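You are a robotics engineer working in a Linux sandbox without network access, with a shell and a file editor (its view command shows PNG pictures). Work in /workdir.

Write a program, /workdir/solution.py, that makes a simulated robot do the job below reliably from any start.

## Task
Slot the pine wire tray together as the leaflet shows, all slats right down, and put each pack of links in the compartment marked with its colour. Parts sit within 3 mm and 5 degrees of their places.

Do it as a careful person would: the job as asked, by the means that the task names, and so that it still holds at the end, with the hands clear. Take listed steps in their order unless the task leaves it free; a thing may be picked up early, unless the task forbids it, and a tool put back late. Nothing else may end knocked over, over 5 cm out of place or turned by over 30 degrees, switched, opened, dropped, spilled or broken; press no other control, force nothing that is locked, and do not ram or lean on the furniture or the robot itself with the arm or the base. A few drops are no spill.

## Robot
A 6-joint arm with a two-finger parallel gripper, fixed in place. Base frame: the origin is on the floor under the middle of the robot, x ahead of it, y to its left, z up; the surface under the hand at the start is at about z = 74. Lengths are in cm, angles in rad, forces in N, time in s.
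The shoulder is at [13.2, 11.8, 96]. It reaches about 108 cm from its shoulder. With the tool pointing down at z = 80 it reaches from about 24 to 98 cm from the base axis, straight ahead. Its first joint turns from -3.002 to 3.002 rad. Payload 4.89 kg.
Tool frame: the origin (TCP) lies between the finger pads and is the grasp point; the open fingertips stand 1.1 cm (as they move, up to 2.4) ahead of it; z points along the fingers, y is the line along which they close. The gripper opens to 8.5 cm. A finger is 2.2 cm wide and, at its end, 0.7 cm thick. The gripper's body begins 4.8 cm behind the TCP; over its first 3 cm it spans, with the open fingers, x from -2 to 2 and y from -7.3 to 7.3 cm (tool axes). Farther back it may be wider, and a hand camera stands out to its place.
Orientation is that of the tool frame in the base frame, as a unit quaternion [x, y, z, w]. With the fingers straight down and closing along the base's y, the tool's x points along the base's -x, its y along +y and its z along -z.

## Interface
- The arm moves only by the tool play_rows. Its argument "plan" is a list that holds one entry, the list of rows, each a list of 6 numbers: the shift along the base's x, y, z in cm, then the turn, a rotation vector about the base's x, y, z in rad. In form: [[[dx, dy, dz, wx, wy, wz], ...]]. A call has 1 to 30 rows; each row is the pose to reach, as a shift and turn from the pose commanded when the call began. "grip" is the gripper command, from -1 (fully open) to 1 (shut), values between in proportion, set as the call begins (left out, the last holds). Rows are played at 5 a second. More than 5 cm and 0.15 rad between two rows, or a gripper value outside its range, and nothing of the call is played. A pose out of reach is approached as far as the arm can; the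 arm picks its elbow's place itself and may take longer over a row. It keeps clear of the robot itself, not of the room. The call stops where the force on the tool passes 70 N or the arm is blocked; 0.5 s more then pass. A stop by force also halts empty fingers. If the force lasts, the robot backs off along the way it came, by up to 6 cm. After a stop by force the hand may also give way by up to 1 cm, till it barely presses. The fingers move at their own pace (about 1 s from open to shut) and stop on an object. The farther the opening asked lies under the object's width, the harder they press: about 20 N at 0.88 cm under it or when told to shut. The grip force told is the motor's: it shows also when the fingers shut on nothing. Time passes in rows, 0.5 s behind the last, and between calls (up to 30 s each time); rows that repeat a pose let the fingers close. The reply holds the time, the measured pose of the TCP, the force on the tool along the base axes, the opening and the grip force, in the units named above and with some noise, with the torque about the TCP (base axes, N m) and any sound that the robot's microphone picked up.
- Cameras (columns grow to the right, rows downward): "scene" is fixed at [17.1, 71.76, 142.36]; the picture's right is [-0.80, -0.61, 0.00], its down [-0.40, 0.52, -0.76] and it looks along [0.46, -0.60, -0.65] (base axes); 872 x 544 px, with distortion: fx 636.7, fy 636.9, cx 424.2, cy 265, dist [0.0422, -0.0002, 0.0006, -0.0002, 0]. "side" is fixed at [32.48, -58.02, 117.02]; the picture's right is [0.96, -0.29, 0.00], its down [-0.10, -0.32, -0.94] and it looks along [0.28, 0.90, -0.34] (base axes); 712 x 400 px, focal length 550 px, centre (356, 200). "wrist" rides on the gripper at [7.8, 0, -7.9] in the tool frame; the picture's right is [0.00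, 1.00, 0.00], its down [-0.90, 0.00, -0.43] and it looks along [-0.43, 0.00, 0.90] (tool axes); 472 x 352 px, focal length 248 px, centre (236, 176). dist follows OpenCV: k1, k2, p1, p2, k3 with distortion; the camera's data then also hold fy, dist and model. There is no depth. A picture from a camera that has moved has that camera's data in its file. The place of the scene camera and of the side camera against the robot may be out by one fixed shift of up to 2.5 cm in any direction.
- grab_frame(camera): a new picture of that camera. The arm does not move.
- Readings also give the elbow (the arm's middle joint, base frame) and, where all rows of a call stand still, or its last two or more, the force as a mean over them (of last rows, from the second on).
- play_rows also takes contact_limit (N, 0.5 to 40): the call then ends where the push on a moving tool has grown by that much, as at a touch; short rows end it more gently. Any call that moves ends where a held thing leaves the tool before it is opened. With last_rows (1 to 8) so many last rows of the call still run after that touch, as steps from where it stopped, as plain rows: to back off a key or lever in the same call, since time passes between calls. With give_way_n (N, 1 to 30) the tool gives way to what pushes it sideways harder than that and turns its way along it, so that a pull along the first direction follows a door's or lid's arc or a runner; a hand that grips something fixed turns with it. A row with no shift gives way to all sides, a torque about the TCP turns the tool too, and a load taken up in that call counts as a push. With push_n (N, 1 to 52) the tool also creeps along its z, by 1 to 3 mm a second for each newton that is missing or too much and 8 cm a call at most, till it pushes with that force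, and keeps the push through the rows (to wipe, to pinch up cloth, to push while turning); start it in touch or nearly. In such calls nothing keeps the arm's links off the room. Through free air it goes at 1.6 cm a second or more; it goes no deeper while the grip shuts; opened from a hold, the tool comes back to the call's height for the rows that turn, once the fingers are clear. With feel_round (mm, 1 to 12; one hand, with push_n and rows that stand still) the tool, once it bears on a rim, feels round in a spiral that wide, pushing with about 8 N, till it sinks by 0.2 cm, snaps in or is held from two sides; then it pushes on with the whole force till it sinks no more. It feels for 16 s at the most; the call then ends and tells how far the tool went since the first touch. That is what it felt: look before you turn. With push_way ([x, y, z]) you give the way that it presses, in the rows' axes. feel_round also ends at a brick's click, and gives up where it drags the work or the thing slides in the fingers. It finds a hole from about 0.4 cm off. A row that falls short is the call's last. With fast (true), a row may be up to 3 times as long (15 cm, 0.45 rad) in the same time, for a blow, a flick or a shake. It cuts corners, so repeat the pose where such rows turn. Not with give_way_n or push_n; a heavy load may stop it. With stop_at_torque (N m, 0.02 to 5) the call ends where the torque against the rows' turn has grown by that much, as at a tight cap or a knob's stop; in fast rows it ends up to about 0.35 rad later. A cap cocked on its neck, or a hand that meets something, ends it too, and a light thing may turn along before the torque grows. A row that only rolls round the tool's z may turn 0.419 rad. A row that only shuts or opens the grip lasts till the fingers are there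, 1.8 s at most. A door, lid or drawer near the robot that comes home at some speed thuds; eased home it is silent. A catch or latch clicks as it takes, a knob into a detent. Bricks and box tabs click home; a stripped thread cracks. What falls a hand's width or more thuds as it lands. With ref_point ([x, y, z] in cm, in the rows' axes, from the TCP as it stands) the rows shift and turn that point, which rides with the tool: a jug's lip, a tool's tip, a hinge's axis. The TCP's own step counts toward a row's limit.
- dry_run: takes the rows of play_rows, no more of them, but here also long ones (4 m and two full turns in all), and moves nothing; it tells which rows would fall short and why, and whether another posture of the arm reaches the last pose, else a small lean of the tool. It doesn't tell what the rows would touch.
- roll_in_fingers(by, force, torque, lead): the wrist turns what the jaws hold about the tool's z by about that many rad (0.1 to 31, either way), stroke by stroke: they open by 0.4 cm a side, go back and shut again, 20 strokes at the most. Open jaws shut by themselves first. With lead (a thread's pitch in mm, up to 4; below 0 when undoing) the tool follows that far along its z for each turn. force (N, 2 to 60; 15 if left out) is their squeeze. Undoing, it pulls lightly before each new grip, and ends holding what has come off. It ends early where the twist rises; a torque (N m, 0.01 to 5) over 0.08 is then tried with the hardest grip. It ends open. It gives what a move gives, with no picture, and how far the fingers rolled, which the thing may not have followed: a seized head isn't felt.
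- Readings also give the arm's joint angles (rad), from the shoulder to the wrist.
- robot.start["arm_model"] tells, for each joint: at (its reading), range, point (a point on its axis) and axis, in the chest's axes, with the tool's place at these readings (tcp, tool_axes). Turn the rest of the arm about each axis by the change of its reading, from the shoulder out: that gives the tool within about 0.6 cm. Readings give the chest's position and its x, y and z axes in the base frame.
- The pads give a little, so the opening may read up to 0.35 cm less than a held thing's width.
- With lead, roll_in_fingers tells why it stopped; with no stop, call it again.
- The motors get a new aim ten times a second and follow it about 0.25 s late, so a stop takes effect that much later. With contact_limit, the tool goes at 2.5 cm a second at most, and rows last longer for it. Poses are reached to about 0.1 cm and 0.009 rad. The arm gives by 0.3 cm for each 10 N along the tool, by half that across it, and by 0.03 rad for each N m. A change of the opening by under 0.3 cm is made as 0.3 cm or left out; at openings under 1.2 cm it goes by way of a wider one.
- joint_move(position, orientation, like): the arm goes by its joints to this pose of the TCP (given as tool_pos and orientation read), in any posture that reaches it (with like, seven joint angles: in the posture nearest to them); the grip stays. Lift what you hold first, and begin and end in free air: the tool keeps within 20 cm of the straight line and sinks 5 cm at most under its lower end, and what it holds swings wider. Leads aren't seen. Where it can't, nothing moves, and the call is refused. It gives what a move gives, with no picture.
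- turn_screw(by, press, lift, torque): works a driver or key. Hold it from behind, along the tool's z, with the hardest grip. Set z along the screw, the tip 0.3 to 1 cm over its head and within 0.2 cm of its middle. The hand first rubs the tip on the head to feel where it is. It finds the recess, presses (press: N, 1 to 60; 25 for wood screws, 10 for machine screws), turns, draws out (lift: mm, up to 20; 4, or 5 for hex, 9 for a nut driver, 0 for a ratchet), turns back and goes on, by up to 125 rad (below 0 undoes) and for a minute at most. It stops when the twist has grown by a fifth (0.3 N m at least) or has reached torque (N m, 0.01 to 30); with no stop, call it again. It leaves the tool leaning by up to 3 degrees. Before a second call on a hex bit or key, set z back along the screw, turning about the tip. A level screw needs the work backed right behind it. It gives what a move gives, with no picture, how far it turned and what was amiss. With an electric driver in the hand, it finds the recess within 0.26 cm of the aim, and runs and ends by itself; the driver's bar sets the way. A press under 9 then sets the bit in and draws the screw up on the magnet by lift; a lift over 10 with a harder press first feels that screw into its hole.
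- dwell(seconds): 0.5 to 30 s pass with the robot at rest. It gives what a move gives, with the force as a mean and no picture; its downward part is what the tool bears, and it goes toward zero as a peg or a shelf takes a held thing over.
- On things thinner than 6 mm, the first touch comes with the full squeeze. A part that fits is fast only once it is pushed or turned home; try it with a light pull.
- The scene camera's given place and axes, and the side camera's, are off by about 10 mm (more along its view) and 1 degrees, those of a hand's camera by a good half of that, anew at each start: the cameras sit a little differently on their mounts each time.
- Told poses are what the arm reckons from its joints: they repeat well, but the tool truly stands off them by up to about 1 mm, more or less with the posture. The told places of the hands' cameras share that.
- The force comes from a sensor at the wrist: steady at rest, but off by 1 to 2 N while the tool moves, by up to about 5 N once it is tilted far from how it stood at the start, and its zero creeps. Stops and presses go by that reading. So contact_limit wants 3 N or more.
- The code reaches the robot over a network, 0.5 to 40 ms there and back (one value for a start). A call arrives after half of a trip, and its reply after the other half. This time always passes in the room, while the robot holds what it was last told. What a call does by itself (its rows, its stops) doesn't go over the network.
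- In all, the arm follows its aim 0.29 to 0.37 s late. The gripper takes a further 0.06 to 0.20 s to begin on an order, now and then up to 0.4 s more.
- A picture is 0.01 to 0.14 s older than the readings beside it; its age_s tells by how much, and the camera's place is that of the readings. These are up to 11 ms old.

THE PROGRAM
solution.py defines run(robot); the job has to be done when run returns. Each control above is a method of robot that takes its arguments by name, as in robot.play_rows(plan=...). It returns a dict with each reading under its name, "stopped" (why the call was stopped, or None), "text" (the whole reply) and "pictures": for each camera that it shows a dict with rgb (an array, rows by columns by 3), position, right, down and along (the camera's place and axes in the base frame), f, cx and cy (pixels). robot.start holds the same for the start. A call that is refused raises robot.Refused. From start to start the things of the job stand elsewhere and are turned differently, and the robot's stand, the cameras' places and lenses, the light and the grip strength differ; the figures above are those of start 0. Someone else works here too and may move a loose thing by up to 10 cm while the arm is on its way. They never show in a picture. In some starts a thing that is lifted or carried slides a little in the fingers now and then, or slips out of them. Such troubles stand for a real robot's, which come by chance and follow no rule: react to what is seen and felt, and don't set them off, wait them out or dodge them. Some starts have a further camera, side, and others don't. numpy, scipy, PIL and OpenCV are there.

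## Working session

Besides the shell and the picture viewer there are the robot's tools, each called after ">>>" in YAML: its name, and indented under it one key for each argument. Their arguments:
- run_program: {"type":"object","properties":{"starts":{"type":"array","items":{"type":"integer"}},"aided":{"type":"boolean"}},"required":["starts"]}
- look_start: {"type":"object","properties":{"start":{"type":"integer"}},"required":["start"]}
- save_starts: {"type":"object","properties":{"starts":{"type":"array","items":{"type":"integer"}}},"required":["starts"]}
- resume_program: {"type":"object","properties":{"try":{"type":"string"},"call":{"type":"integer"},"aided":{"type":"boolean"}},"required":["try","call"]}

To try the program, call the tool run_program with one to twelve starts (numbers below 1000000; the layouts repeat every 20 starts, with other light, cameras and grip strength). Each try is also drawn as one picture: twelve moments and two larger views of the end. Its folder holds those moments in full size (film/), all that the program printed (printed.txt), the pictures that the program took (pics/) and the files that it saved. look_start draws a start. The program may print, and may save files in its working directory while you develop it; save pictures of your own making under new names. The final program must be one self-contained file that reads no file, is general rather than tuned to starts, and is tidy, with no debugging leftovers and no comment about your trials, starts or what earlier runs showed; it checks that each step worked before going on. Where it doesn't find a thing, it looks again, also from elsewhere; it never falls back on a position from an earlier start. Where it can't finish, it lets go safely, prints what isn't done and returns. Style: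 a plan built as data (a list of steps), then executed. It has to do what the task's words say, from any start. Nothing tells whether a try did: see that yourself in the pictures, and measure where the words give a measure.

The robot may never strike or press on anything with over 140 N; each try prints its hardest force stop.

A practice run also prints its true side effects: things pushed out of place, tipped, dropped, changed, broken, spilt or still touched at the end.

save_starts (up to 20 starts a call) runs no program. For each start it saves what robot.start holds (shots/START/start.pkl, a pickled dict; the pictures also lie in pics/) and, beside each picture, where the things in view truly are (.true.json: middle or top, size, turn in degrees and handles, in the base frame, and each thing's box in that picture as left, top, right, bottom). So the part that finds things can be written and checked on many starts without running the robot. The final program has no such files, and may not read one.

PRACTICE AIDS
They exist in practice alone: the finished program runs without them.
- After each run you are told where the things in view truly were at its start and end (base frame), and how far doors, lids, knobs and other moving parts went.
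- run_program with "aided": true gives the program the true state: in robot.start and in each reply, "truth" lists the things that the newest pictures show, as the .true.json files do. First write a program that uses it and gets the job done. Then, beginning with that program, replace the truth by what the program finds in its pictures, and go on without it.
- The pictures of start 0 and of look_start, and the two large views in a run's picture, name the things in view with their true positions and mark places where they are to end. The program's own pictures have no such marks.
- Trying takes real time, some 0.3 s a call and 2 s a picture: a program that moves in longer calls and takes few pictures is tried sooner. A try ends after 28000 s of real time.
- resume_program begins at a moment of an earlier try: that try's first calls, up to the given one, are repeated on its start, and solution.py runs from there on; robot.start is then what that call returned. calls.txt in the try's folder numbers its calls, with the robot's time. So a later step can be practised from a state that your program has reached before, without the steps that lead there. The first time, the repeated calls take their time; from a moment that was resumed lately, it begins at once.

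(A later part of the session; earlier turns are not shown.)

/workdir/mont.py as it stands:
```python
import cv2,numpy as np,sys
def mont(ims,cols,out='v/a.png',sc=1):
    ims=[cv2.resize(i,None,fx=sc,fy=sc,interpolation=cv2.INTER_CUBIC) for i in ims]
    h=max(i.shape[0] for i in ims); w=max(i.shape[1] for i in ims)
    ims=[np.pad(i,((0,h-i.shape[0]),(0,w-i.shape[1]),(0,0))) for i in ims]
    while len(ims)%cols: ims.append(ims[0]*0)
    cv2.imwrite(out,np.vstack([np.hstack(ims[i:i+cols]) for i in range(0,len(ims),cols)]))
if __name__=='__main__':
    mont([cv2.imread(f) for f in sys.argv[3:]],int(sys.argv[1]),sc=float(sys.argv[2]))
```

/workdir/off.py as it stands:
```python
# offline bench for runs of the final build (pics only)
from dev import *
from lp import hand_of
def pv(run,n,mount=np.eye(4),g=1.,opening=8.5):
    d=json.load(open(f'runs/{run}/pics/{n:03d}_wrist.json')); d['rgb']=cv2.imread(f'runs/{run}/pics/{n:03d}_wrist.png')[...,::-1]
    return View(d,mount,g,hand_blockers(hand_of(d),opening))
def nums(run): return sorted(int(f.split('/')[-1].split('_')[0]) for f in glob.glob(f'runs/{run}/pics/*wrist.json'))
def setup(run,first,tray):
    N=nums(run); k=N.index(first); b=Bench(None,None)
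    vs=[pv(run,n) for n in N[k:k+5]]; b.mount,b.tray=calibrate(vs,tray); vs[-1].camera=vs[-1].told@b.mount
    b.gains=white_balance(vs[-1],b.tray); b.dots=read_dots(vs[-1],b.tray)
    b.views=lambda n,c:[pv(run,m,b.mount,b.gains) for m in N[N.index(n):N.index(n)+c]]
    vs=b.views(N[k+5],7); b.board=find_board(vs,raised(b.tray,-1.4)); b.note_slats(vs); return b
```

```bash
cd /workdir && cat src/c_view.py src/d_find.py
```

```text
# --------------------------------------------------------------------------------- pictures

FLAT = (0.5, 0.5, 0, 0.03, 0, 0)        # slack of a thing that can only slide on a level top


class View:
    """A picture with its camera.  mount corrects the told camera pose; blockers hide things."""

    def __init__(self, picture, mount=np.eye(4), gains=1.0, blockers=()):
        self.rgb = np.asarray(picture['rgb'], np.float32)
        self.focal = np.array([picture['f'], picture.get('fy', picture['f'])])
        self.centre = np.array([picture['cx'], picture['cy']]) - 0.5
        self.bulge = picture.get('dist', [0.0])[0]
        self.told = pose(*picture['position'])
        axes = np.transpose([picture['right'], picture['down'], picture['along']])
        self.told[:3, :3] = Rotation.from_matrix(axes).as_matrix()
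        self.camera = self.told @ mount
        self.gains = np.float32(gains)
        self.blockers = list(blockers)

    @cached_property
    def pale(self):
        """High on pine and white, low on the mat and on strong colours."""
        return self.rgb.min(2)

    @cached_property
    def hsv(self):
        return cv2.split(cv2.cvtColor(cv2.GaussianBlur(self.rgb * self.gains, (0, 0), 0.8), cv2.COLOR_RGB2HSV))

    def project(self, points, camera=None):
        local = carried(inv(self.camera if camera is None else camera), points)
        flat = local[..., :2] / np.maximum(local[..., 2:], 1e-3)
        flat *= 1 + self.bulge * np.minimum((flat ** 2).sum(-1, keepdims=True), 1)
        return flat * self.focal + self.centre

    def on_level(self, z):
        """The point at a height that each pixel shows (for a lens without distortion)."""
        pixels = np.stack(np.meshgrid(*map(np.arange, self.rgb.shape[1::-1])), -1)
        rays = np.dstack([(pixels - self.centre) / self.focal, np.ones(pixels.shape[:2])]) @ self.camera[:3, :3].T
        return self.camera[:3, 3] + rays * (z - self.camera[2, 3]) / np.minimum(rays[..., 2:], -0.01)

    def sees(self, points, solids=()):
        pixels = self.project(points)
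        seen = ((pixels > 3) & (pixels < np.array(self.rgb.shape[1::-1]) - 4)).all(-1)
        for solid in self.blockers + list(solids):
            seen[seen] = ~solid.hides(self.camera[:3, 3], points[seen])
        return seen

    def read(self, image, points):
        """The values of an image of this view where the points show."""
        pixels = self.project(points)
        return map_coordinates(image, [pixels[..., 1], pixels[..., 0]], float, order=1, mode='nearest')

    def match(self, edges, where, reach, solids):
        """Look within reach pixels for a model's edges: model points, pixels, normals, count."""
        edges = edges[self.sees(carried(where, edges[:, 0]), solids)]
        points, outward = edges[:, 0], edges[:, 1]
        pixels = self.project(carried(where, points))
        along = self.project(carried(where, points + 0.01 * np.cross(outward, (0, 0, 1)))) - pixels
        normals = unit(along[:, ::-1] * (1, -1))
        steps = np.arange(-reach - 1, reach + 1.01, 0.25)
        line = pixels[:, None] + steps[:, None] * normals[:, None]
        values = map_coordinates(self.pale, [line[..., 1], line[..., 0]], order=3, mode='nearest')
        fall = -4 * gaussian_filter1d(values ** 3, 2.5, axis=1, order=1, mode='nearest')
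        before, here, after = fall[:, :-2], fall[:, 1:-1], fall[:, 2:]
        contrast = here / (3 * np.maximum(values[:, 1:-1], 20) ** 2)
        peaks = np.where((here >= before) & (here > after) & (contrast > 3), here, 0)
        best = np.arange(len(points)), peaks.argmax(1)
        shift = steps[1:-1][best[1]] + 0.125 * ((before - after) / (before - 2 * here + after - 1e-9))[best]
        found = peaks[best] > 0
        return Match(self, points[found], (pixels + shift[:, None] * normals)[found], normals[found], len(points))


class Match(namedtuple('Match', 'view points pixels normals sought')):
    """Model points and the places across their edges at which a view shows them."""

    def misses(self, where, camera=None):
        return ((self.view.project(carried(where, self.points), camera) - self.pixels) * self.normals).sum(1)


def outline(x_low, x_high, width, z, gap=0.5):
    """Edge samples (point, direction from light to dark) round a light, level rectangle."""
    edges = [((x, side * width / 2, z), (0, side, 0))
             for side in (-1, 1) for x in spread(x_low + 0.2, x_high - 0.2, gap)]
    edges += [((x, y, z), (side, 0, 0)) for side, x in ((-1, x_low), (1, x_high))
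              for y in spread(0.15 - width / 2, width / 2 - 0.15, min(gap, width / 8))]
    return np.array(edges)


def plate_edges():
    rays = [np.array([np.cos(a), np.sin(a), 0]) for a in np.arange(0, 360, 12) * DEG]
    dots = [(np.r_[dot, 0] + DOT_RADIUS * ray, -ray) for dot in DOTS for ray in rays]
    return np.concatenate([outline(-PLATE[0] / 2, PLATE[0] / 2, PLATE[1], 0), dots])


def slat_edges(kind):
    """The outline of a slat's top, between its notches."""
    length, thickness, height = kind.size
    cuts = [n + side * NOTCH_MOUTH / 2 for n in kind.notches for side in (-1, 1) if kind.notch_side > 0]
    cuts = [-length / 2] + cuts + [length / 2]
    return np.concatenate([outline(low, high, thickness, height / 2) for low, high in zip(cuts[::2], cuts[1::2])])


def adjust(where, slack, misses, scale):
    """The pose near where with the least misses; slack tells how free each of its coords is."""
    slack = np.array(slack, float)
    free = np.diag(slack)[slack > 0]
    best = least_squares(lambda d: np.r_[misses(where @ pose(*(d @ free))), scale * d],
                         np.zeros(len(free)), loss='cauchy', f_scale=scale, max_nfev=30)
    return where @ pose(*(best.x @ free))


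def fit_edges(views, edges, where, slack, reaches=(6, 3, 2), solids=()):
    """Fit a model to the pictures: its pose, and the share of its visible edges that agree."""
    for reach in reaches:
        matches = [view.match(edges, where, reach, solids) for view in views]
        where = adjust(where, slack, lambda at: np.concatenate([m.misses(at) for m in matches]), reach / 5)
    agreeing = sum((abs(m.misses(where)) < 1).sum() for m in matches)
    return where, agreeing / max(sum(m.sought for m in matches), 20)


def level_grid(middle, radius, per_cm):
    """Points of a level square round a point; x runs along the columns and y along the rows."""
    steps = np.arange(-round(radius * per_cm), round(radius * per_cm) + 1) / per_cm
    return np.stack([*np.meshgrid(steps, steps), np.zeros((len(steps),) * 2)], -1) + middle


def shifted(plan, offset, per_cm):
    """What a plan view holds at an offset (x, y) from each of its points."""
    shift = np.float32([[1, 0, -offset[0] * per_cm], [0, 1, -offset[1] * per_cm]])
    return cv2.warpAffine(plan, shift, plan.shape[::-1])


# ---------------------------------------------------------------- finding the plate and board

def spot_plate(view, middle, radius):
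    """The rough pose of the plate near a point, known by its five dark dots, or None."""
    per_cm = 4
    grid = level_grid(middle, radius + 12, per_cm)
    plan = cv2.GaussianBlur(view.read(view.pale, grid) * view.sees(grid), (0, 0), 1)
    ways = [np.array([np.cos(a), np.sin(a)]) for a in np.arange(30, 360, 60) * DEG]
    pine = np.min([shifted(plan, (DOT_RADIUS + 0.8) * way, per_cm) for way in ways], 0)
    dot = np.max([shifted(plan, (DOT_RADIUS - 0.9) * way, per_cm) for way in ways], 0)
    dotted = cv2.GaussianBlur(np.maximum((pine - dot) / (pine + 20), 0), (0, 0), 2)
    spots = grid[(dotted == cv2.dilate(dotted, np.ones((15, 15)))) & (dotted > 0.12)] @ (1, 1j, 0)
    marks = np.array(DOTS) @ (1, 1j)
    least, found = 1.0, None
    for first, last in product(spots, spots):
        turn = (last - first) / (marks[2] - marks[0])
        centre = first - turn * marks[0]
        miss = np.sort(abs(centre + turn * marks[:, None] - spots).min(1))[4]
        if abs(abs(turn) - 1) < 0.17 and miss < least:
            eye = view.camera[:3, 3]
            place = eye + ((centre.real, centre.imag, middle[2]) - eye) / abs(turn)
            least, found = miss, pose(*place, np.angle(turn ** 2) / 2)
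    return found


def calibrate(views, plate):
    """The camera's true mount and the plate's pose, from its height and views from all round."""
    matches = []
    for view in views:
        own = spot_plate(view, plate[:3, 3], 6)
        own, agreeing = fit_edges([view], plate_edges(), plate if own is None else own,
                                  (2, 2, 2, 0.03, 0.03, 0.03), (20, 12, 6, 3) if own is None else (8, 3))
        if agreeing > 0.6:
            matches.append(view.match(plate_edges(), own, 2, ()))
    if len(matches) < len(views) - 1:
        return None

    def misses(guess):
        mount, where = pose(*guess[:6]), plate @ pose(*guess[6:8], yaw=guess[8])
        return np.concatenate([m.misses(where, m.view.told @ mount) for m in matches])

    guess = np.zeros(9)
    for scale in (3, 0.4):
        guess = least_squares(misses, guess, loss='cauchy', f_scale=scale, x_scale='jac').x
    if np.quantile(abs(misses(guess)), 0.85) > 1:
        return None
    return pose(*guess[:6]), plate @ pose(*guess[6:8], yaw=guess[8])


def read_dots(view, plate):
    """The place on the plate of the dot of each colour."""
    hue, saturation, value = view.hsv
    likeness = {colour: saturation * np.cos((hue - HUES[colour][0]) * DEG) for colour in HUES if colour != 'band'}
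    dots = {}
    for colour, image in {**likeness, 'black': -value, 'white': value}.items():
        dots[colour] = max((dot for dot in DOTS if dot not in dots.values()),
                           key=lambda dot: view.read(image, carried(plate, level_grid((*dot, 0), 1, 2))).mean())
    return dots


def white_balance(view, plate):
    """Gains for red, green and blue that take the cast out of the slate-grey mat by the plate."""
    mat = carried(plate, list(product((-12, -11, 11, 12), spread(-14, 14, 0.3), [-PLATE[2]])))
    gains = (0.96, 1.0, 1.04) / np.median([view.read(channel, mat) for channel in cv2.split(view.rgb)], 1)
    return np.clip(gains / gains[1], 0.8, 1.25)


def plan_view(views, grid, image_of):
    """The mean of what the views show on a level grid; NaN where none of them sees it."""
    weights = [view.sees(grid) / norm(grid - view.camera[:3, 3], axis=-1) ** 2 for view in views]
    total = sum(weight * view.read(image_of(view), grid) for weight, view in zip(weights, views))
    return np.float32(total / np.where(sum(weights) > 0, sum(weights), np.nan))


def seek_edges(views, edges, near):
    """The rough pose, slid or turned some way from a given one, in which a model's edges show best."""
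    per_cm, reach, extent = 4, 12, 17
    bins = np.arange(-extent * per_cm - 0.5, extent * per_cm + 1) / per_cm
    yaws = np.arange(-45, 46, 1) * DEG
    scores = np.zeros((len(yaws), *level_grid(0, reach, per_cm).shape[:2]))
    for z in np.unique(edges[:, 0, 2].round(2)):
        grid = carried(near, level_grid((0, 0, z), reach + extent, per_cm))
        slopes = np.gradient(plan_view(views, grid, lambda view: np.log(view.pale + 20)))[::-1]
        for yaw, score in zip(yaws, scores):
            points, outward = carried(pose(yaw=yaw), edges[abs(edges[:, 0, 2] - z) < 0.01]).swapaxes(0, 1)
            for slope, weights in zip(slopes, outward.T):
                kernel = np.histogram2d(points[:, 1], points[:, 0], bins, weights=weights)[0]
                score -= cv2.matchTemplate(np.nan_to_num(np.tanh(12 * slope)), np.float32(kernel), cv2.TM_CCORR)
    turn, row, column = np.unravel_index(scores.argmax(), scores.shape)
    return near @ pose(*level_grid(0, reach, per_cm)[row, column], yaws[turn])


def find_board(views, level):
    """The pose of the board's top near a pose on it, known by the thin wooden line round its mat, or None."""
    per_cm, radius = 5, 52
    steps = np.arange(-radius * per_cm, radius * per_cm + 1) / per_cm
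    plan = plan_view(views, carried(level, level_grid(0, radius, per_cm)), lambda view: np.log(view.rgb[..., 0] + 20))
    best, found = 0.5, None
    for yaw in np.arange(-15, 15.1, 0.25) * DEG:
        turned = turned_plan(plan, yaw)
        scores, middle = [], []
        for image, size in ((turned, BOARD[0]), (turned.T, BOARD[1])):
            line = image - np.maximum(np.roll(image, 3, 1), np.roll(image, -3, 1))
            share = (line > 0.05).sum(0) / np.clip(np.isfinite(line).sum(0), 100, per_cm * (sum(BOARD[:2]) - size))
            both = np.sqrt(np.prod([np.interp(steps + side * size / 2, steps, share, 0, 0) for side in (-1, 1)], 0))
            scores.append(both.max())
            middle.append(steps[both.argmax()])
        if np.mean(scores) > best:
            best, found = np.mean(scores), level @ pose(*middle, yaw=yaw)
    return found


# ---------------------------------------------------------------------------- finding slats

def turned_plan(plan, yaw):
    """A plan view in a frame that is turned by yaw about its middle."""
    middle = (len(plan) - 1) / 2
    turn = cv2.getRotationMatrix2D((middle, middle), yaw / DEG, 1)
    return cv2.warpAffine(plan, turn, plan.shape, borderValue=np.nan)


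def light_rectangles(views, middle, radius, length, width, count):
    """Poses of the likeliest light rectangles of a size in the level plane through a point."""
    per_cm = 5
    grid = level_grid(middle, radius, per_cm)
    plan = plan_view(views, grid, lambda view: np.log(view.pale + 20))
    guesses = []
    for yaw in np.arange(-90, 90, 1) * DEG:
        turned = turned_plan(plan, yaw)
        scores = 0
        for offset, window, weight in (((0, width / 2), (length, 0), 0.7), ((length / 2, 0), (0, width), 0.3)):
            offset, window = np.array(offset), [int(w * per_cm) | 1 for w in window]
            across = 0.25 * unit(offset)
            fall = np.nan_to_num(shifted(turned, -across, per_cm) - shifted(turned, across, per_cm))
            scores += weight * np.minimum(*(shifted(cv2.blur(np.tanh(4 * side * fall), window), side * offset, per_cm)
                                            for side in (-1, 1)))
        peaks = (scores == cv2.dilate(scores, np.ones((11, 41)))) & (scores > 0.2)
        guesses += [(score, pose(*middle, yaw) @ pose(*(place - middle)))
                    for score, place in zip(scores[peaks], grid[peaks])]
    found = []
    for _, guess in sorted(guesses, key=lambda g: -g[0]):
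        if len(found) < count and not any(box(other, (length, 3, 1)).distance(guess[:3, 3]) < 0 for other in found):
            found.append(guess)
    return found


def find_standing_slats(views, kind, ground, radius, solids):
    """The poses of the slats of a kind that stand level with a point and near it, the surest first."""
    length, thickness, height = kind.size
    foot = [(along, 0, 0.5 - height / 2) for along in spread(-length / 2, length / 2, 0.5)]
    fits = [fit_edges(views, slat_edges(kind), raised(top, -height / 2), FLAT, (3, 2), solids)
            for top in light_rectangles(views, np.add(ground, (0, 0, height)), radius, length, thickness, 14)]
    found = []
    for where, agreeing in sorted(fits, key=lambda fit: -fit[1]):
        if agreeing > 0.65 and clearance(carried(where, foot), solids + found) > 0:
            found.append(box(where, kind.size).grown(0.25))
    return [slat.pose for slat in found]


def stray_pine(view, board, tray, dots, solids):
    """Per pixel: 1 on pine that no known thing explains, 0 where nothing can be told, below 0 off pine."""
    hue, saturation, value = view.hsv
    glare = (view.rgb.max(2) > 245) & (saturation < 0.2)
    pine = np.uint8(glare | (abs(hue - 52) < 24) & (saturation < 0.5) & (value * (saturation - 0.03) > 6))
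    red, near = view.rgb[..., 0], np.ones((5, 5))
    pine &= cv2.erode(pine, near) | (2 * red > cv2.erode(red, near) + cv2.dilate(red, near))
    floor = carried(inv(tray), view.on_level(tray[2, 3]))[..., :2]
    dotted = np.any([norm(floor - dot, axis=-1) < DOT_RADIUS - 0.25 for dot in dots], 0)
    table = view.on_level(tray[2, 3] - 3)
    plain = view.sees(table, [solid.grown(0.25) for solid in solids[1:]])
    plain &= dotted | view.sees(table, [solids[0].grown(0.25)])
    plain &= box(board @ pose(-1), np.add(BOARD, (4, 14, 20))).distance(table) < 0    # not the leaflet behind it
    return np.float32(np.where(pine, plain, -1.5) * view.sees(table))


class SlatSearch:
    """Seeks the pose, any way up, in which a slat covers the most stray pine in some views."""

    def __init__(self, kind, views, evidence, solids, region):
        self.views, self.evidence, self.region = views, evidence, region
        self.solids = [solid for solid in solids if region.distance(solid.pose[:3, 3]) < norm(solid.halves)]
        self.chance = np.random.default_rng(0)
        self.size = np.array(kind.size)
        body = (Halton(3, scramble=False).random(1500) - 0.5) * self.size
        notched = abs(body[:, :1] - kind.notches).min(1) < SLAT_THICKNESS / 2
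        self.body = body[~(notched & (body[:, 2] * kind.notch_side > 0))]

    def cover(self, guesses, blur):
        """For rows of coords: the area of stray pine that each covers, less for each unlikely feature.

        A slat is unlikely to sink into a solid, to hang in the air with either half, to lie high or to lean.
        """
        turns = Rotation.from_euler('ZYX', guesses[:, 3:]).as_matrix()
        points = self.body[:int(60 / blur)] @ turns.transpose(0, 2, 1) + guesses[:, None, :3]
        along = self.body[:int(16 / blur), 0]
        gaps = np.min([solid.distance(points[:, :len(along)]) for solid in self.solids], 0)
        sunk = np.maximum(-gaps, 0)
        hanging = np.maximum(gaps[:, along < 2].min(1), gaps[:, along > -2].min(1))
        total = -100 * sunk.mean(1) - 5 * sunk.max(1) - 2 * np.maximum(hanging - 3 * blur, 0)
        leaning = np.minimum(10 * abs(guesses[:, 5]), 4 * abs(np.cos(guesses[:, 5])))
        total -= 0.2 * (guesses[:, 2] - self.region.pose[2, 3]) + np.minimum(leaning, 1.5)
        for view, image in zip(self.views, self.evidence):
            image = np.pad(cv2.GaussianBlur(image, (0, 0), 7 * blur)[1:-1, 1:-1], 1)
            facing = abs(unit(view.camera[:3, 3] - guesses[:, None, :3]) @ turns)[:, 0]
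            total += facing @ (self.size.prod() / self.size) * view.read(image, points).mean(1) / len(self.views)
        return total - 20 * np.maximum(self.region.distance(guesses[:, :3]), 0)

    def improve(self, guesses, first_blur):
        """Keep the best guesses and vary them, ever more finely; the best cover and its pose."""
        for blur in np.geomspace(first_blur, 0.07, 14):
            scores = self.cover(guesses, blur)
            best = guesses[np.argsort(-scores)[:int(100 * blur)]]
            changes = self.chance.normal(size=(int(1200 * blur), 6)) * blur * (1, 1, 1, 0.08, 0.08, 0.3)
            changes[::2, 5] = 0
            guesses = np.r_[best, self.chance.choice(best, len(changes)) + changes]
        return scores.max(), pose(*best[0])

    def best(self):
        """The best pose within the region, or None if no slat shows there."""
        halves = self.region.halves
        spots = carried(self.region.pose, self.chance.uniform(-halves, halves, (int(50 * halves.prod()), 3)))
        support = sum(view.read(image, spots) for view, image in zip(self.views, self.evidence))
        spots = spots[np.argsort(-support)[:900]]
        found = []
        for roll in np.array([0, 0, 45, 90, -45, -90]) * DEG:
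            yaw, along = self.chance.uniform(-0.5, 0.5, (2, 3000)) * [[np.pi], [self.size[0]]]
            x, y, z = self.chance.choice(spots, 3000).T
            guesses = np.broadcast_arrays(x + along * np.cos(yaw), y + along * np.sin(yaw), z, yaw, 0, roll)
            found.append(self.improve(np.transpose(guesses), 0.7))
        where = max(found, key=lambda result: result[0])[1]
        ways_up = [way for way in (where, where @ pose(roll=np.pi)) if way[2, 2] > -0.8]
        cover, where = max((self.improve(coords(way)[None], 0.2) for way in ways_up), key=lambda result: result[0])
        return where if cover > 2 else None
```

```bash
cd /workdir && cat src/e_pack.py src/z_devtail.py; cat t32.py; cat mkres.py; cat exp3.py; cat lp.py; cat build.sh; ls runs | tail -15
```

```text
# ---------------------------------------------------------------------------- finding packs

# Hue and its tolerance in degrees, and least saturation.  'band' is a pack's paper and its copper.
HUES = {'band': (20, 11.5, 0.21), 'red': (-8, 16, 0.45), 'yellow': (53, 10, 0.58),
        'green': (155, 25, 0.34), 'blue': (205, 20, 0.42)}
BAND_HALF, SLEEVE_HALF = 0.7, 2.55      # along a pack: band, then coloured sleeves, then copper
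LYING = (1, 1, 0, 0.3, 0, 0)            # slack of a pack that lies on a known top


def soft(value, width):
    return np.clip(0.5 + value / width, 0, 1)


def tint(view, colour):
    """How surely each pixel has a colour.  Black and white are judged against nearby bands."""
    hue, saturation, value = view.hsv
    if colour in HUES:
        middle, tolerance, least = HUES[colour]
        sure = (soft(tolerance - abs((hue - middle + 180) % 360 - 180), 6)
                * soft(saturation - least, 0.1) * soft(value * saturation - 13, 10))
    else:
        band = cv2.erode(tint(view, 'band'), np.ones((5, 5))) + 1e-4
        lightness = value * cv2.blur(band, (121, 121)) / cv2.blur(band * value + 1e-4, (121, 121))
        sure = (soft(0.46 - lightness, 0.24) if colour == 'black' else
                soft(lightness - 1.0, 0.3) * soft(0.15 - saturation, 0.08))
    if colour == 'band':
        return sure
    return cv2.morphologyEx(sure, cv2.MORPH_CLOSE, np.ones((5, 5)))     # over glints and gaps


def spot_pack(view, colour, middle, radius):
    """The rough pose of a pack, taken to lie level with a point and near it, or None; and its score."""
    per_cm = 4
    grid = level_grid(np.add(middle, (0, 0, 0.9)), radius + 3, per_cm)
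    seen = view.sees(grid)
    band, sleeve = (cv2.GaussianBlur(view.read(tint(view, name), grid) * seen, (0, 0), 1) for name in ('band', colour))
    copper = np.minimum(4 * cv2.dilate(band, np.ones((3, 3))), 1)
    parts = [(band, 0), (sleeve, -1.5), (sleeve, 1.5)] + (colour == 'black') * [(copper, -2.75), (copper, 2.75)]
    best, found = 0.35, None
    for yaw in np.arange(-90, 90, 10) * DEG:
        turn = pose(yaw=yaw)[:2, :2]
        shares = [np.mean([shifted(plan, turn @ (x, y), per_cm) for y in (-0.8, 0, 0.8)], 0) for plan, x in parts]
        scores = 0.8 * np.min(shares, 0) + 0.2 * np.mean(shares, 0)
        if scores.max() > best:
            best, found = scores.max(), raised(pose(*grid.reshape(-1, 3)[scores.argmax()], yaw), -0.9)
    return found, best


def clearest_views(views, colour, middle, radius):
    """The two views that best show a pack near a point; and its rough pose in the better one, or None."""
    sightings = [spot_pack(view, colour, middle, radius) for view in views]
    ranked = np.argsort([-score for _, score in sightings])[:2]
    return [views[k] for k in ranked], sightings[ranked[0]][0]


def pack_face(view, where, blur, solids):
    """Points over a pack and just round it as a view sees it, and their due band and sleeve tints."""
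    towards = unit(carried(inv(where), view.camera[:3, 3])[1:])
    across = np.array([towards[1], -towards[0]])
    hexagon = PACK_WIDTH / 2 * np.array([(np.cos(a), np.sin(a)) for a in np.arange(6) * 60 * DEG])
    edge = hexagon[np.argmax(hexagon @ across)]
    front = hexagon[hexagon @ (-edge[1], edge[0]) > -0.01]
    front = front[np.argsort(front @ across)]
    x, side = (a.ravel() for a in np.meshgrid(spread(-2.8, 2.8, 0.15), spread(-1.7, 1.7, 0.15)))
    height = np.interp(side, front @ across, front @ towards)
    points = np.c_[x, np.outer(side, across) + np.outer(height, towards)]
    inside = soft(edge @ across - abs(side), 3 * blur)
    sleeved = soft(SLEEVE_HALF - abs(x), 3 * blur) - soft(BAND_HALF - abs(x), 3 * blur)
    seen = view.sees(carried(where, points), solids)
    return points[seen], ((inside * (1 - sleeved))[seen], (inside * sleeved)[seen])


def fit_pack(views, colour, where, slack, solids=()):
    """Fit a pack to the pictures: its pose, and how well its least agreeing part agrees (0 to 1)."""
    tints = [(tint(view, 'band'), tint(view, colour)) for view in views]
    for blur in (0.3, 0.12):
        parts = []
        for view, images in zip(views, tints):
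            pixels = blur * view.focal[0] / norm((where - view.camera)[:3, 3])
            points, dues = pack_face(view, where, blur, solids)
            parts += [(view, cv2.GaussianBlur(image, (0, 0), pixels), weight, points, due)
                      for image, weight, due in zip(images, (1, 0.5), dues)]

        def misses(at):
            return np.concatenate([weight * (view.read(image, carried(at, points)) - due)
                                   for view, image, weight, points, due in parts])

        where = adjust(where, slack, misses, 0.4)
    return where, min(view.read(image, carried(where, points[due > 0.9])).sum() / max((due > 0.9).sum(), 25)
                      for view, image, _, points, due in parts)


def find_pack(views, colour, middle, radius, solids):
    """The pose of a pack that two views both show near a point, or None."""
    rough = [spot_pack(view, colour, middle, radius)[0] for view in views]
    if any(guess is None for guess in rough):
        return None
    eyes = np.array([view.camera[:3, 3] for view in views])
    rays = unit(np.array(rough)[:, :3, 3] - eyes)
    ranges = np.linalg.lstsq(np.c_[rays[0], -rays[1]], eyes[1] - eyes[0], rcond=None)[0]
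    where = pose(*(eyes + ranges[:, None] * rays).mean(0), coords(rough[-1])[3])
    where, agreeing = fit_pack(views, colour, where, (1, 1, 1, 0.3, 0, 0), solids)
    return where if agreeing > 0.35 else None


def spot_upended_pack(view, floor):
    """The middle of a pack that stands on end near a point, known by the lattice of its links' ends, or None."""
    per_cm = 12
    grid = level_grid(np.add(floor, (0, 0, PACK_LENGTH)), 12, per_cm)
    plan = np.log(view.read(view.rgb[..., 0], grid) + 30)
    grain = np.tanh(25 * (plan - gaussian_filter(plan, 1.3))) * view.sees(grid)
    waves = [np.exp(2j * np.pi * grid @ (np.cos(a), np.sin(a), 0) / LINK_ROWS) for a in np.arange(0, 180, 10) * DEG]
    strengths = np.array([abs(gaussian_filter(grain * wave, per_cm / 2)) for wave in waves])
    scores = strengths.reshape(3, -1, *plan.shape).min(0).max(0)
    return raised(pose(*grid.reshape(-1, 3)[scores.argmax()]), -PACK_LENGTH / 2) if scores.max() > 0.12 else None




# ======================= development logging only
import pickle as _pk, time as _time, traceback as _tb, sys as _sys
_LOG=[]; _S={'tag':'','last':None,'truth':None,'job':None}
def _p(*a):
    with open('out.txt','a') as f: print(*a,file=f)
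def _f(x):
    if isinstance(x,np.ndarray) and x.shape==(4,4):
        c=coords(x); c[3:]/=DEG; return '<'+' '.join(f'{v:.2f}' for v in c[:3])+'|'+' '.join(f'{v:.1f}' for v in c[3:])+'>'
    if isinstance(x,SlatKind): return x.name
    if isinstance(x,(float,np.floating)): return f'{x:.2f}'
    if isinstance(x,(tuple,list)): return '('+' '.join(map(_f,x))+')' if len(x)<9 else '(..)'
    if isinstance(x,dict): return '{'+' '.join(f'{k}:{_f(v)}' for k,v in x.items())+'}'
    if isinstance(x,(str,int,bool,np.bool_)) or x is None: return str(x)
    return '_'
class _Robot:
    def __init__(s,r): s.r=r; s.start=r.start; s.Refused=r.Refused; _S['last']=r.start; s.n=0
    def __getattr__(s,k): return getattr(s.r,k)
    def play_rows(s,**k):
        o=s.r.play_rows(**k); _S['last']=o; s.n+=1
        _p(f"      #{s.n} t={o['t']} {_f(hand_pose(o))} F{o['contact_force']} M{o['moment']} w{o['grip_width']}",{a[:4]:round(b,2) for a,b in k.items() if a not in ('plan','push_way')},('STOP '+o['stopped'][16:45] if o['stopped'] else ''),*[l for l in o['text'].split('\n') if 'sound' in l or 'hear' in l])
        return o
    def grab_frame(s,camera):
        o=s.r.grab_frame(camera=camera); s.n+=1
        _LOG.append(dict(o,tool=_S['last'],tag=_S['tag'],n=s.n)); _S['truth']=o.get('truth')
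        t=''
        if o.get('truth'):
            H=hand_pose(_S['last']); c=[t for t in o['truth'] if 'slat' in t['name'] or 'pack' in t['name']]
            if c:
                c=min(c,key=lambda t:norm(t['centre']-H[:3,3])); t=f"TRUTH {c['name']} {c['centre']} yaw {c['yaw']} tilt {c['tilt']} inhand {carried(inv(H),c['centre']).round(2)}"
        _p(f'      #{s.n} pic {len(_LOG)-1} {camera}',t)
        return {k:v for k,v in o.items() if k!='truth'}
def _wrap(fn,name,tag=False,args=True):
    def g(*a,**k):
        if tag: _S['tag']=name; _p('>>',name,*[_f(x) for x in a[1:]])
        try: r=fn(*a,**k)
        except Setback as e:
            if tag: _p('!!',name,e)
            raise
        if (r is not None or not tag) and not (name=='fit_edges' and _S['tag']=='survey' and r[1]<.7) and not (name=='fit_pack' and _S['tag'] in ('survey','find_stray')): _p('   =',name,*([_f(x) for x in a if isinstance(x,str)]),_f(r))
        if name=='survey': _p('   standing',[_f(s[1]) for s in a[0].standing],'\n   strays',[_f(s) for s in a[0].strays],'\n   packs',_f(a[0].packs))
        return r
    return g
for _n in ('spot_plate','calibrate','find_board','fit_edges','fit_pack','white_balance','read_dots'): globals()[_n]=_wrap(globals()[_n],_n)
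for _c,_skip in ((Handler,('strain','check_hold','recover')),(Job,('pack_seat','scoop_hands')),(Bench,('missing','floor_height','strike_off','lies_across_tray','colour_at','tray_edges','woodwork','in_tray','at_rest','lies_flat','note_pack','measure_pack','ground','tray_solids','things','rise','travel','snap','look','look_round','note_slats','note_packs','look_at','wide_views','overview','track_tray'))):
    for _n,_v in list(vars(_c).items()):
        if callable(_v) and _n[0]!='_' and _n not in _skip: setattr(_c,_n,_wrap(_v,_n,True))
_run=run
import builtins as _bi
_MSG=[]
def print(*a,**k):
    if 'file' in k: return _bi.print(*a,**k)
    s=' '.join(map(str,a)); _p('PRINT',s)
    s=s.replace('put its pack in the ','').replace(' compartment','').replace('slot in the ','').replace('a move was cut short (stopped in ','(')
    s=s if s.startswith(('Not done','Trace')) or 'Error' in s else s[:75]
    if s not in _MSG: _MSG.append(s); _bi.print(s)
def run(robot):
    t=_time.time()
    try: _run(_Robot(robot))
    except Exception: print(_tb.format_exc()[-1500:])
    finally:
        _pk.dump(_LOG,open('log.pkl','wb')); print('sim t',_S['last']['t'],'pics',len(_LOG),'real',round(_time.time()-t))
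import sys; sys.argv=['','039_start1588',84.5,26,2,150,520]
from t30 import *
print(cd(b.tray),cd(b.board))
for s,c in ((155,177),(None,206),(217,None),(None,258),(269,None)):
    if s:
        vs=b.views(s,7); b.standing,b.strays=[],[]; b.track_tray(vs[:2]); b.note_slats(vs); print(s,cd(b.tray),len(b.standing),[cd(x.pose) for x in b.strays]); rough=b.strays[0].pose; b.strays=[]
    if c:
        vs=b.views(c,5); h=H[N[N.index(c)+2]]; w=b.find_stray(vs,LONG,box(pose(*h[:2,3],76,coords(h)[3]),(26,7,5)).grown(2)); print(c,None if w is None else cd(w))
P='runs/039_start1588/pics/%03d_wrist.png'
mont([cv2.imread(P%n) for n in (110,123,127,182,211,263)],3,sc=.95)
# mkres.py RUN [STAGE] : dev build that resumes at the pack phase
from dev import *
import re,os
run=sys.argv[1]; S=pickle.load(open('S.pkl','rb')); mount,plate,g=S[run]
txt=open(f'runs/{run}/out.txt').read(); head=txt[:txt.index('>> stock_pack')]
def P(s):
    c=np.array(re.findall(r'-?[\d.]+',s),float); c[3:]*=DEG; return pose(*c)
t=re.findall(r'#\d+ t=(\S+)',head)[-1]
call=[l.split()[0] for l in open(f'runs/{run}/calls.txt') if l.split()[1]==t and 'play' in l][-1]
board=P(re.findall(r'find_board (<.*>)',head)[0])
st=[P(s) for s in re.findall(r'<.*?>',re.search(r'   standing (.*)',head).group(1))]
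hold=[(inv(board)@w@pose(a,0,(HOLDER[2]-k.size[2])/2)).tolist() for w,k in zip(st,3*[LONG]+4*[SHORT]) for a in k.holders]
dots={c:(float(x),float(y)) for c,x,y in re.findall(r'(\w+):\((\S+) (\S+?)\)',re.search(r'read_dots (.*)',head).group(1))}
os.system('./build.sh')
open('solution.py','a').write(f'''
def _fk(self):
    b=self.bench; b.mount=np.array({mount.tolist()}); b.gains=np.array({g.tolist()}); b.tray=np.array({plate.tolist()}); b.board=np.array({board.tolist()})
    b.holders=list(np.array({hold})); b.dots={dots}
    b.seated=[Slat(*s.arguments) for s in _bp() if 'slot' in s.what]
    b.survey()
Job.find_kit=_fk
_bp=build_plan
def build_plan(): return [s for s in _bp() if 'slot' not in s.what]
STAGE=iter({sys.argv[2] if len(sys.argv)>2 else []})
_pi=Job.put_in
def _put(self,seat):
    o=None if _S.get('staged')==tuple(seat[:2,3]) else next(STAGE,None); _S['staged']=tuple(seat[:2,3])
    if o is None: return _pi(self,seat)
    _p('STAGE',o); arm=self.arm
    cx,cy,dx,dy,yaw=o; seat=pose(cx,cy)@seat
    seat=min((seat@pose(yaw=yaw*DEG),seat@pose(yaw=(yaw+180)*DEG)),key=lambda s:abs(coords(self.bench.tray@s@inv(self.load.held))[3]))
    _pi(self,seat); z=arm.aim[2,3]
    if abs(dx)>1.5 or abs(dy)>1.5:
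        self.release(LOOSE); d=np.array([dx,dy,0.]); u=unit(d)
        h=self.bench.tray@pose(*(-2.6*u))@pose(*seat[:2,3],1.15+tip_depth(0),90*DEG if abs(dy)>abs(dx) else 0)
        self.drag_pack(self.bench.tray@seat,pose(*d)); raise Setback('STAGED')
    arm.move(raised(arm.aim,.9)); arm.move(pose(dx,dy)@arm.aim,pace=.3); arm.lower(1,3,pace=.1)
Job.put_in=_put
''')
print('call',call)

# injected drops
import os as _os
_rng=np.random.default_rng(int.from_bytes(_os.urandom(4),'little'))
_D={'armed':False,'seen':set()}
_co=carry_out
def carry_out(job,step):
    _D['job']=job
    kind='pack' if 'pack' in step.what else 'long' if 'long' in step.what else 'short' if 'short' in step.what else None
    _D['armed']=step.what not in _D['seen'] and _rng.random()<DROP.get(kind,0); _D['seen'].add(step.what)
    return _co(job,step)
_tr=Bench.travel
def _travel(self,hand,hang=4.5,**how):
    if how.get('pace')==0.8 and _D['armed']:
        _D['armed']=False; arm=self.arm
        h=max(hand[2,3],self.rise(hang)); path=arm.line(arm.within_reach(at_height(hand,h)),0.8,5)
        k=int(_rng.uniform(*WHEN)*(len(path)-5))
        if k: arm.play(path[:k])
        arm.play(path[k:k+5],grip=grip_for(_D['job'].load.width+0.7)); arm.grip(0); _p('INJECTED DROP')
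        raise Setback('DROP')
    return _tr(self,hand,hang,**how)
Bench.travel=_travel
_bp=build_plan
def build_plan(): return [s for s in _bp() if 'pack' in DROP or 'pack' not in s.what]
# list pics of a final-build run with hand poses
import sys,glob,json,numpy as np
from final_026 import *
def hand_of(d):
    cam=pose(*d['position']); cam[:3,:3]=Rotation.from_matrix(np.transpose([d['right'],d['down'],d['along']])).as_matrix()
    ct=pose(7.8,0,-7.9); ct[:3,:3]=Rotation.from_matrix(np.transpose([[0,1,0],[-.903,0,-.43],[-.43,0,.903]])).as_matrix()
    return cam@inv(ct)@pose(pitch=np.pi)
if __name__=='__main__':
    last=-9; out=[]
    for f in sorted(glob.glob(f'runs/{sys.argv[1]}/pics/*wrist.json')):
        n=int(f.split('/')[-1].split('_')[0]); c=coords(hand_of(json.load(open(f)))); c[3:]/=DEG
        if n<int(sys.argv[2]) or n>int(sys.argv[3]): continue
        if n-last>4: out.append('\n')
        out.append(f'{n}:{c[0]:.0f},{c[1]:.0f},{c[2]:.0f}|{c[3]:.0f} '); last=n
    print(''.join(out))
#!/bin/bash
cd /workdir
if [ "$1" = final ]; then cat src/[a-y]_*.py > solution.py; else cat src/[a-z]_*.py > solution.py; fi
python -c "import solution" && wc -l solution.py
037_start1294
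037_start1302
038_start1200
039_start1401
039_start1424
039_start1449
039_start1470
039_start1491
039_start1513
039_start1537
039_start1558
039_start1579
039_start1588
039_start1606
039_start1620
```

```bash
cd /workdir && cat t30.py; cat runs/039_start1588/printed.txt; python lp.py 039_start1588 0 600; P=runs/039_start1588/pics; python mont.py 3 0.95 $P/110_wrist.png $P/123_wrist.png $P/127_wrist.png $P/182_wrist.png $P/211_wrist.png $P/263_wrist.png; ls $P | head -80 | tr '\n' ' '
```

```text
# replay the surveys of a final-build run
from off import *
run=sys.argv[1]; bx,by,ns,lo,hi=map(float,sys.argv[2:7]); d='runs/'+run
N=nums(run); H={n:hand_of(json.load(open(f'{d}/pics/{n:03d}_wrist.json'))) for n in N}
k=next(i for i,n in enumerate(N) if abs(coords(H[n])[3]+90*DEG)<.1)-1
b=setup(run,N[k],pose(bx+3.5,by,76.4)); b.seated=[Slat(*s) for s in SEATS_[:int(ns)]]
SV=[n for i,n in enumerate(N[:-6]) if lo<=n<=hi and norm(H[n][:3,3]-(bx+7.5,by+4,100.4))<2 and norm(H[N[i+1]][:3,3]-(bx+.5,by-4,100.4))<2]
if __name__=='__main__':
  for n in SV:
    vs=b.views(n,7); b.standing,b.strays=[],[]; b.track_tray(vs[:2]); b.note_slats(vs)
    print(n,'stand',[cd(s.pose)[[0,1,3]].round(1).tolist() for s in b.standing if s.kind==(SHORT if ns>2 else LONG)],'stray',[cd(s.pose).round(1).tolist() for s in b.strays])
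slot in the near long slat: the long slat did not go into its slot
slot in the near long slat: no long slat was found standing free
slot in the near long slat: no long slat was found standing free
slot in the near long slat: no long slat was found standing free
slot in the near long slat: no long slat was found standing free
slot in the near long slat: no long slat was found standing free
slot in the near long slat: a move was cut short (stopped in row 6: the held thing left the tool; the commanded pose is now the measured one)
slot in the near long slat: the fingers did not close on it as they should
Not done: slot in the near long slat; slot in the left end short slat; slot in the right end short slat; slot in the left inner short slat; slot in the right inner short slat; press the left end short slat right down; press the right end short slat right down; press the left inner short slat right down; press the right inner short slat right down; put its pack in the far left compartment; put its pack in the far middle compartment; put its pack in the far right compartment; put its pack in the near left compartment; put its pack in the near middle compartment; put its pack in the near right compartment; stand clear

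0:50,30,102|-0 3:84,28,100|0 
12:90,25,88|0 14:88,24,95|-90 18:88,27,88|90 20:88,26,96|90 23:85,25,100|0 25:88,28,100|0 27:85,22,100|-0 30:82,2,100|-0 32:70,9,100|0 34:70,26,100|0 37:70,43,100|0 39:78,47,100|-0 42:83,46,89|-0 
57:95,23,90|90 
62:95,23,82|90 
77:79,50,89|-0 
90:87,27,90|-90 
95:87,27,82|-90 
110:77,54,89|-0 
123:79,24,90|90 127:79,24,82|90 
155:88,28,100|0 157:85,22,100|0 159:82,2,100|0 161:70,9,100|0 163:70,26,100|0 165:70,43,100|0 167:78,47,100|0 
177:72,26,96|4 180:83,27,96|4 182:76,35,96|4 184:82,45,96|4 186:71,44,96|4 
206:60,51,95|-90 208:60,40,95|-90 211:69,46,95|-90 213:78,40,95|-90 215:78,51,95|-90 217:88,28,100|0 219:85,22,100|0 221:82,2,100|0 224:70,9,100|0 226:70,26,100|0 228:70,43,100|0 230:78,47,100|0 233:59,55,98|-101 235:57,44,98|-101 237:67,48,98|-101 239:74,41,98|-101 241:76,51,98|-101 
258:60,41,95|-90 260:60,30,95|-90 263:69,36,95|-90 265:78,30,95|-90 267:78,41,95|-90 269:88,28,100|0 271:85,22,100|0 273:82,2,100|0 275:70,9,100|0 277:70,26,100|0 279:70,43,100|0 282:78,47,100|0 285:58,34,98|-83 287:60,23,98|-84 289:68,30,98|-84 291:77,25,98|-84 293:76,36,98|-84 
310:59,51,95|-90 312:60,40,95|-90 314:68,46,95|-90 316:78,40,95|-90 318:77,51,95|-90 321:88,28,100|0 323:85,22,100|0 325:82,2,100|0 327:70,9,100|0 329:70,26,100|0 331:70,43,100|0 333:78,47,100|0 336:59,56,98|-103 338:56,45,98|-103 340:66,49,98|-103 342:74,41,98|-103 344:76,51,98|-103 
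361:60,41,95|-90 363:60,30,95|-90 365:69,36,95|-90 367:78,30,95|-90 369:78,41,95|-90 371:88,28,100|-0 373:85,22,100|0 375:82,2,100|0 377:70,9,100|0 380:70,26,100|0 382:70,43,100|0 384:78,47,100|0 386:58,41,96|-90 389:59,30,96|-90 391:67,36,96|-89 393:76,30,96|-89 395:76,41,96|-89 
406:88,28,100|0 408:85,22,100|0 410:82,2,100|0 412:70,9,100|0 414:70,26,100|0 416:70,43,100|0 418:78,47,100|0 421:58,42,97|-86 423:58,31,96|-86 425:67,38,97|-86 427:76,32,97|-86 429:76,43,96|-86 
446:59,51,95|-90 448:60,40,95|-90 450:68,46,95|-90 452:78,40,95|-90 454:77,51,95|-90 456:88,28,100|0 458:85,22,100|0 460:82,2,100|0 462:70,9,100|0 464:70,26,100|0 466:70,43,100|0 468:78,47,100|0 471:88,28,100|0 473:85,22,100|0 475:82,2,100|0 477:70,9,100|0 479:70,26,100|0 481:70,43,100|0 483:78,47,100|0 485:59,54,98|-100 487:57,43,98|-100 489:67,48,98|-100 491:75,40,98|-100 493:77,51,98|-100 
510:60,41,95|-90 512:60,30,95|-90 514:69,36,95|-90 516:78,30,95|-90 518:78,41,95|-90 520:87,28,100|0 522:85,22,100|0 524:82,2,100|0 526:70,9,100|0 529:70,26,100|0 531:70,43,100|0 533:78,47,100|0 535:58,33,98|-84 537:60,22,98|-83 539:68,29,98|-84 541:77,24,98|-84 543:76,35,98|-83 
560:59,51,95|-90 562:60,40,95|-90 564:68,46,95|-90 566:78,40,95|-90 568:77,51,95|-90 570:88,28,100|-0 572:85,22,100|0 574:82,2,100|0 576:70,9,100|0 578:70,26,100|-0 580:70,43,100|-0 582:78,47,100|-0 585:59,54,98|-99 587:57,43,98|-100 589:67,48,98|-100 591:75,40,98|-100 593:77,51,98|-100 
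000_scene.json 000_scene.png 000_side.json 000_side.png 000_wrist.json 000_wrist.png 001_scene.json 001_scene.png 003_wrist.json 003_wrist.png 012_wrist.json 012_wrist.png 014_wrist.json 014_wrist.png 018_wrist.json 018_wrist.png 020_wrist.json 020_wrist.png 023_wrist.json 023_wrist.png 025_wrist.json 025_wrist.png 027_wrist.json 027_wrist.png 030_wrist.json 030_wrist.png 032_wrist.json 032_wrist.png 034_wrist.json 034_wrist.png 037_wrist.json 037_wrist.png 039_wrist.json 039_wrist.png 042_wrist.json 042_wrist.png 057_wrist.json 057_wrist.png 062_wrist.json 062_wrist.png 077_wrist.json 077_wrist.png 090_wrist.json 090_wrist.png 095_wrist.json 095_wrist.png 110_wrist.json 110_wrist.png 123_wrist.json 123_wrist.png 127_wrist.json 127_wrist.png 155_wrist.json 155_wrist.png 157_wrist.json 157_wrist.png 159_wrist.json 159_wrist.png 161_wrist.json 161_wrist.png 163_wrist.json 163_wrist.png 165_wrist.json 165_wrist.png 167_wrist.json 167_wrist.png 177_wrist.json 177_wrist.png 180_wrist.json 180_wrist.png 182_wrist.json 182_wrist.png 184_wrist.json 184_wrist.png 186_wrist.json 186_wrist.png 206_wrist.json 206_wrist.png 208_wrist.json 208_wrist.png 
```

View /workdir/v/a.png

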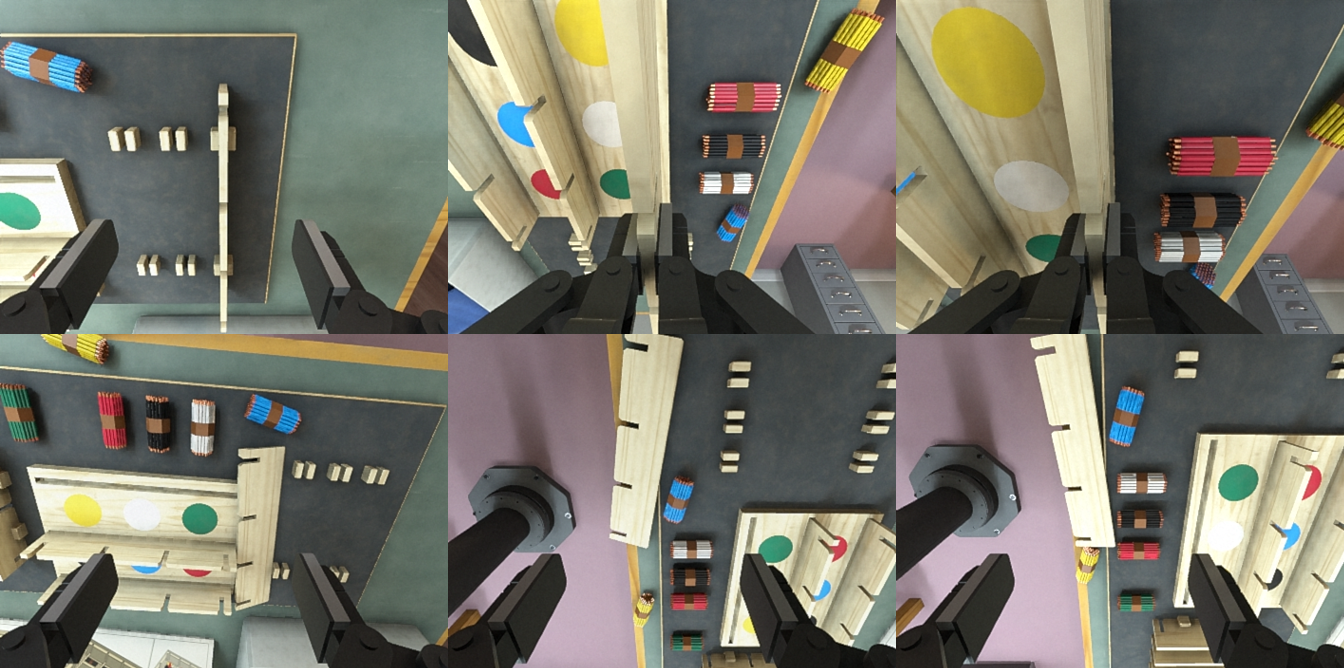

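```bash
cd /workdir && sed -n 95,215p runs/039_start1588/calls.txt | cut -c1-150; ls runs/039_start1588 runs/039_start1588/film
```

```text
95 173.7 s play_rows
96 175.3 s play_rows
97 180.3 s play_rows
98 185.3 s play_rows
99 186.3 s play_rows
100 186.3 s grab_frame
101 189.4 s play_rows
102 192.4 s play_rows
103 193.4 s play_rows
104 193.4 s grab_frame
105 194.9 s play_rows
106 196.5 s play_rows
107 200.7 s play_rows
108 201.9 s play_rows
109 206.1 s play_rows
110 207.4 s play_rows
111 211.6 s play_rows
112 212.7 s play_rows
113 216.9 s play_rows
114 218.1 s play_rows
115 222.3 s play_rows
116 223.5 s play_rows
117 227.7 s play_rows
118 228.8 s play_rows
119 232.2 s play_rows
120 237.2 s play_rows
121 242.2 s play_rows
122 243.0 s play_rows
123 246.0 s play_rows
124 247.2 s play_rows
125 248.7 s play_rows
126 250.5 s play_rows
127 250.5 s grab_frame
128 251.9 s play_rows
129 251.9 s grab_frame
130 254.1 s play_rows
131 254.2 s grab_frame
132 255.9 s play_rows
133 255.9 s grab_frame
134 257.9 s play_rows
135 257.9 s grab_frame
136 259.9 s play_rows
137 259.9 s grab_frame
138 261.6 s play_rows
139 261.6 s grab_frame
140 293.9 s play_rows
141 296.0 s play_rows
142 299.0 s play_rows
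143 300.0 s play_rows
144 303.0 s play_rows
145 304.0 s play_rows
146 305.2 s play_rows
147 309.2 s play_rows
148 309.2 s grab_frame
149 310.8 s play_rows
150 310.8 s grab_frame
151 312.4 s play_rows
152 312.4 s grab_frame
153 314.1 s play_rows
154 314.1 s grab_frame
155 315.6 s play_rows
156 315.6 s grab_frame
157 326.2 s play_rows
158 327.8 s play_rows
159 330.1 s play_rows
160 332.0 s play_rows
161 333.0 s play_rows
162 335.2 s play_rows
163 336.8 s play_rows
164 338.5 s play_rows
165 343.5 s play_rows
166 348.5 s play_rows
167 351.5 s play_rows
168 354.7 s play_rows
169 356.6 s play_rows
170 359.2 s play_rows
171 360.8 s play_rows
172 362.0 s play_rows
173 363.8 s play_rows
174 363.8 s grab_frame
175 365.4 s play_rows
176 365.4 s grab_frame
177 367.0 s play_rows
178 367.0 s grab_frame
179 368.6 s play_rows
180 368.6 s grab_frame
181 370.2 s play_rows
182 370.2 s grab_frame
183 381.0 s play_rows
184 381.0 s grab_frame
185 382.4 s play_rows
186 382.4 s grab_frame
187 384.6 s play_rows
188 384.6 s grab_frame
189 386.4 s play_rows
190 386.4 s grab_frame
191 388.4 s play_rows
192 388.4 s grab_frame
193 390.4 s play_rows
194 390.4 s grab_frame
195 392.0 s play_rows
196 392.0 s grab_frame
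197 419.7 s play_rows
198 419.7 s grab_frame
199 421.3 s play_rows
200 421.3 s grab_frame
201 422.9 s play_rows
202 422.9 s grab_frame
203 424.6 s play_rows
204 424.6 s grab_frame
205 426.2 s play_rows
206 426.2 s grab_frame
207 436.4 s play_rows
208 438.2 s play_rows
209 440.6 s play_rows
210 442.5 s play_rows
211 443.5 s play_rows
212 445.7 s play_rows
213 447.3 s play_rows
214 449.2 s play_rows
215 452.8 s play_rows
runs/039_start1588:
calls.txt
film
film.png
pics
printed.txt
solution.py

runs/039_start1588/film:
00_0s.png
01_61s.png
02_97s.png
03_163s.png
04_237s.png
05_420s.png
06_583s.png
07_860s.png
08_1030s.png
09_1296s.png
10_1528s.png
11_1918s.png
```

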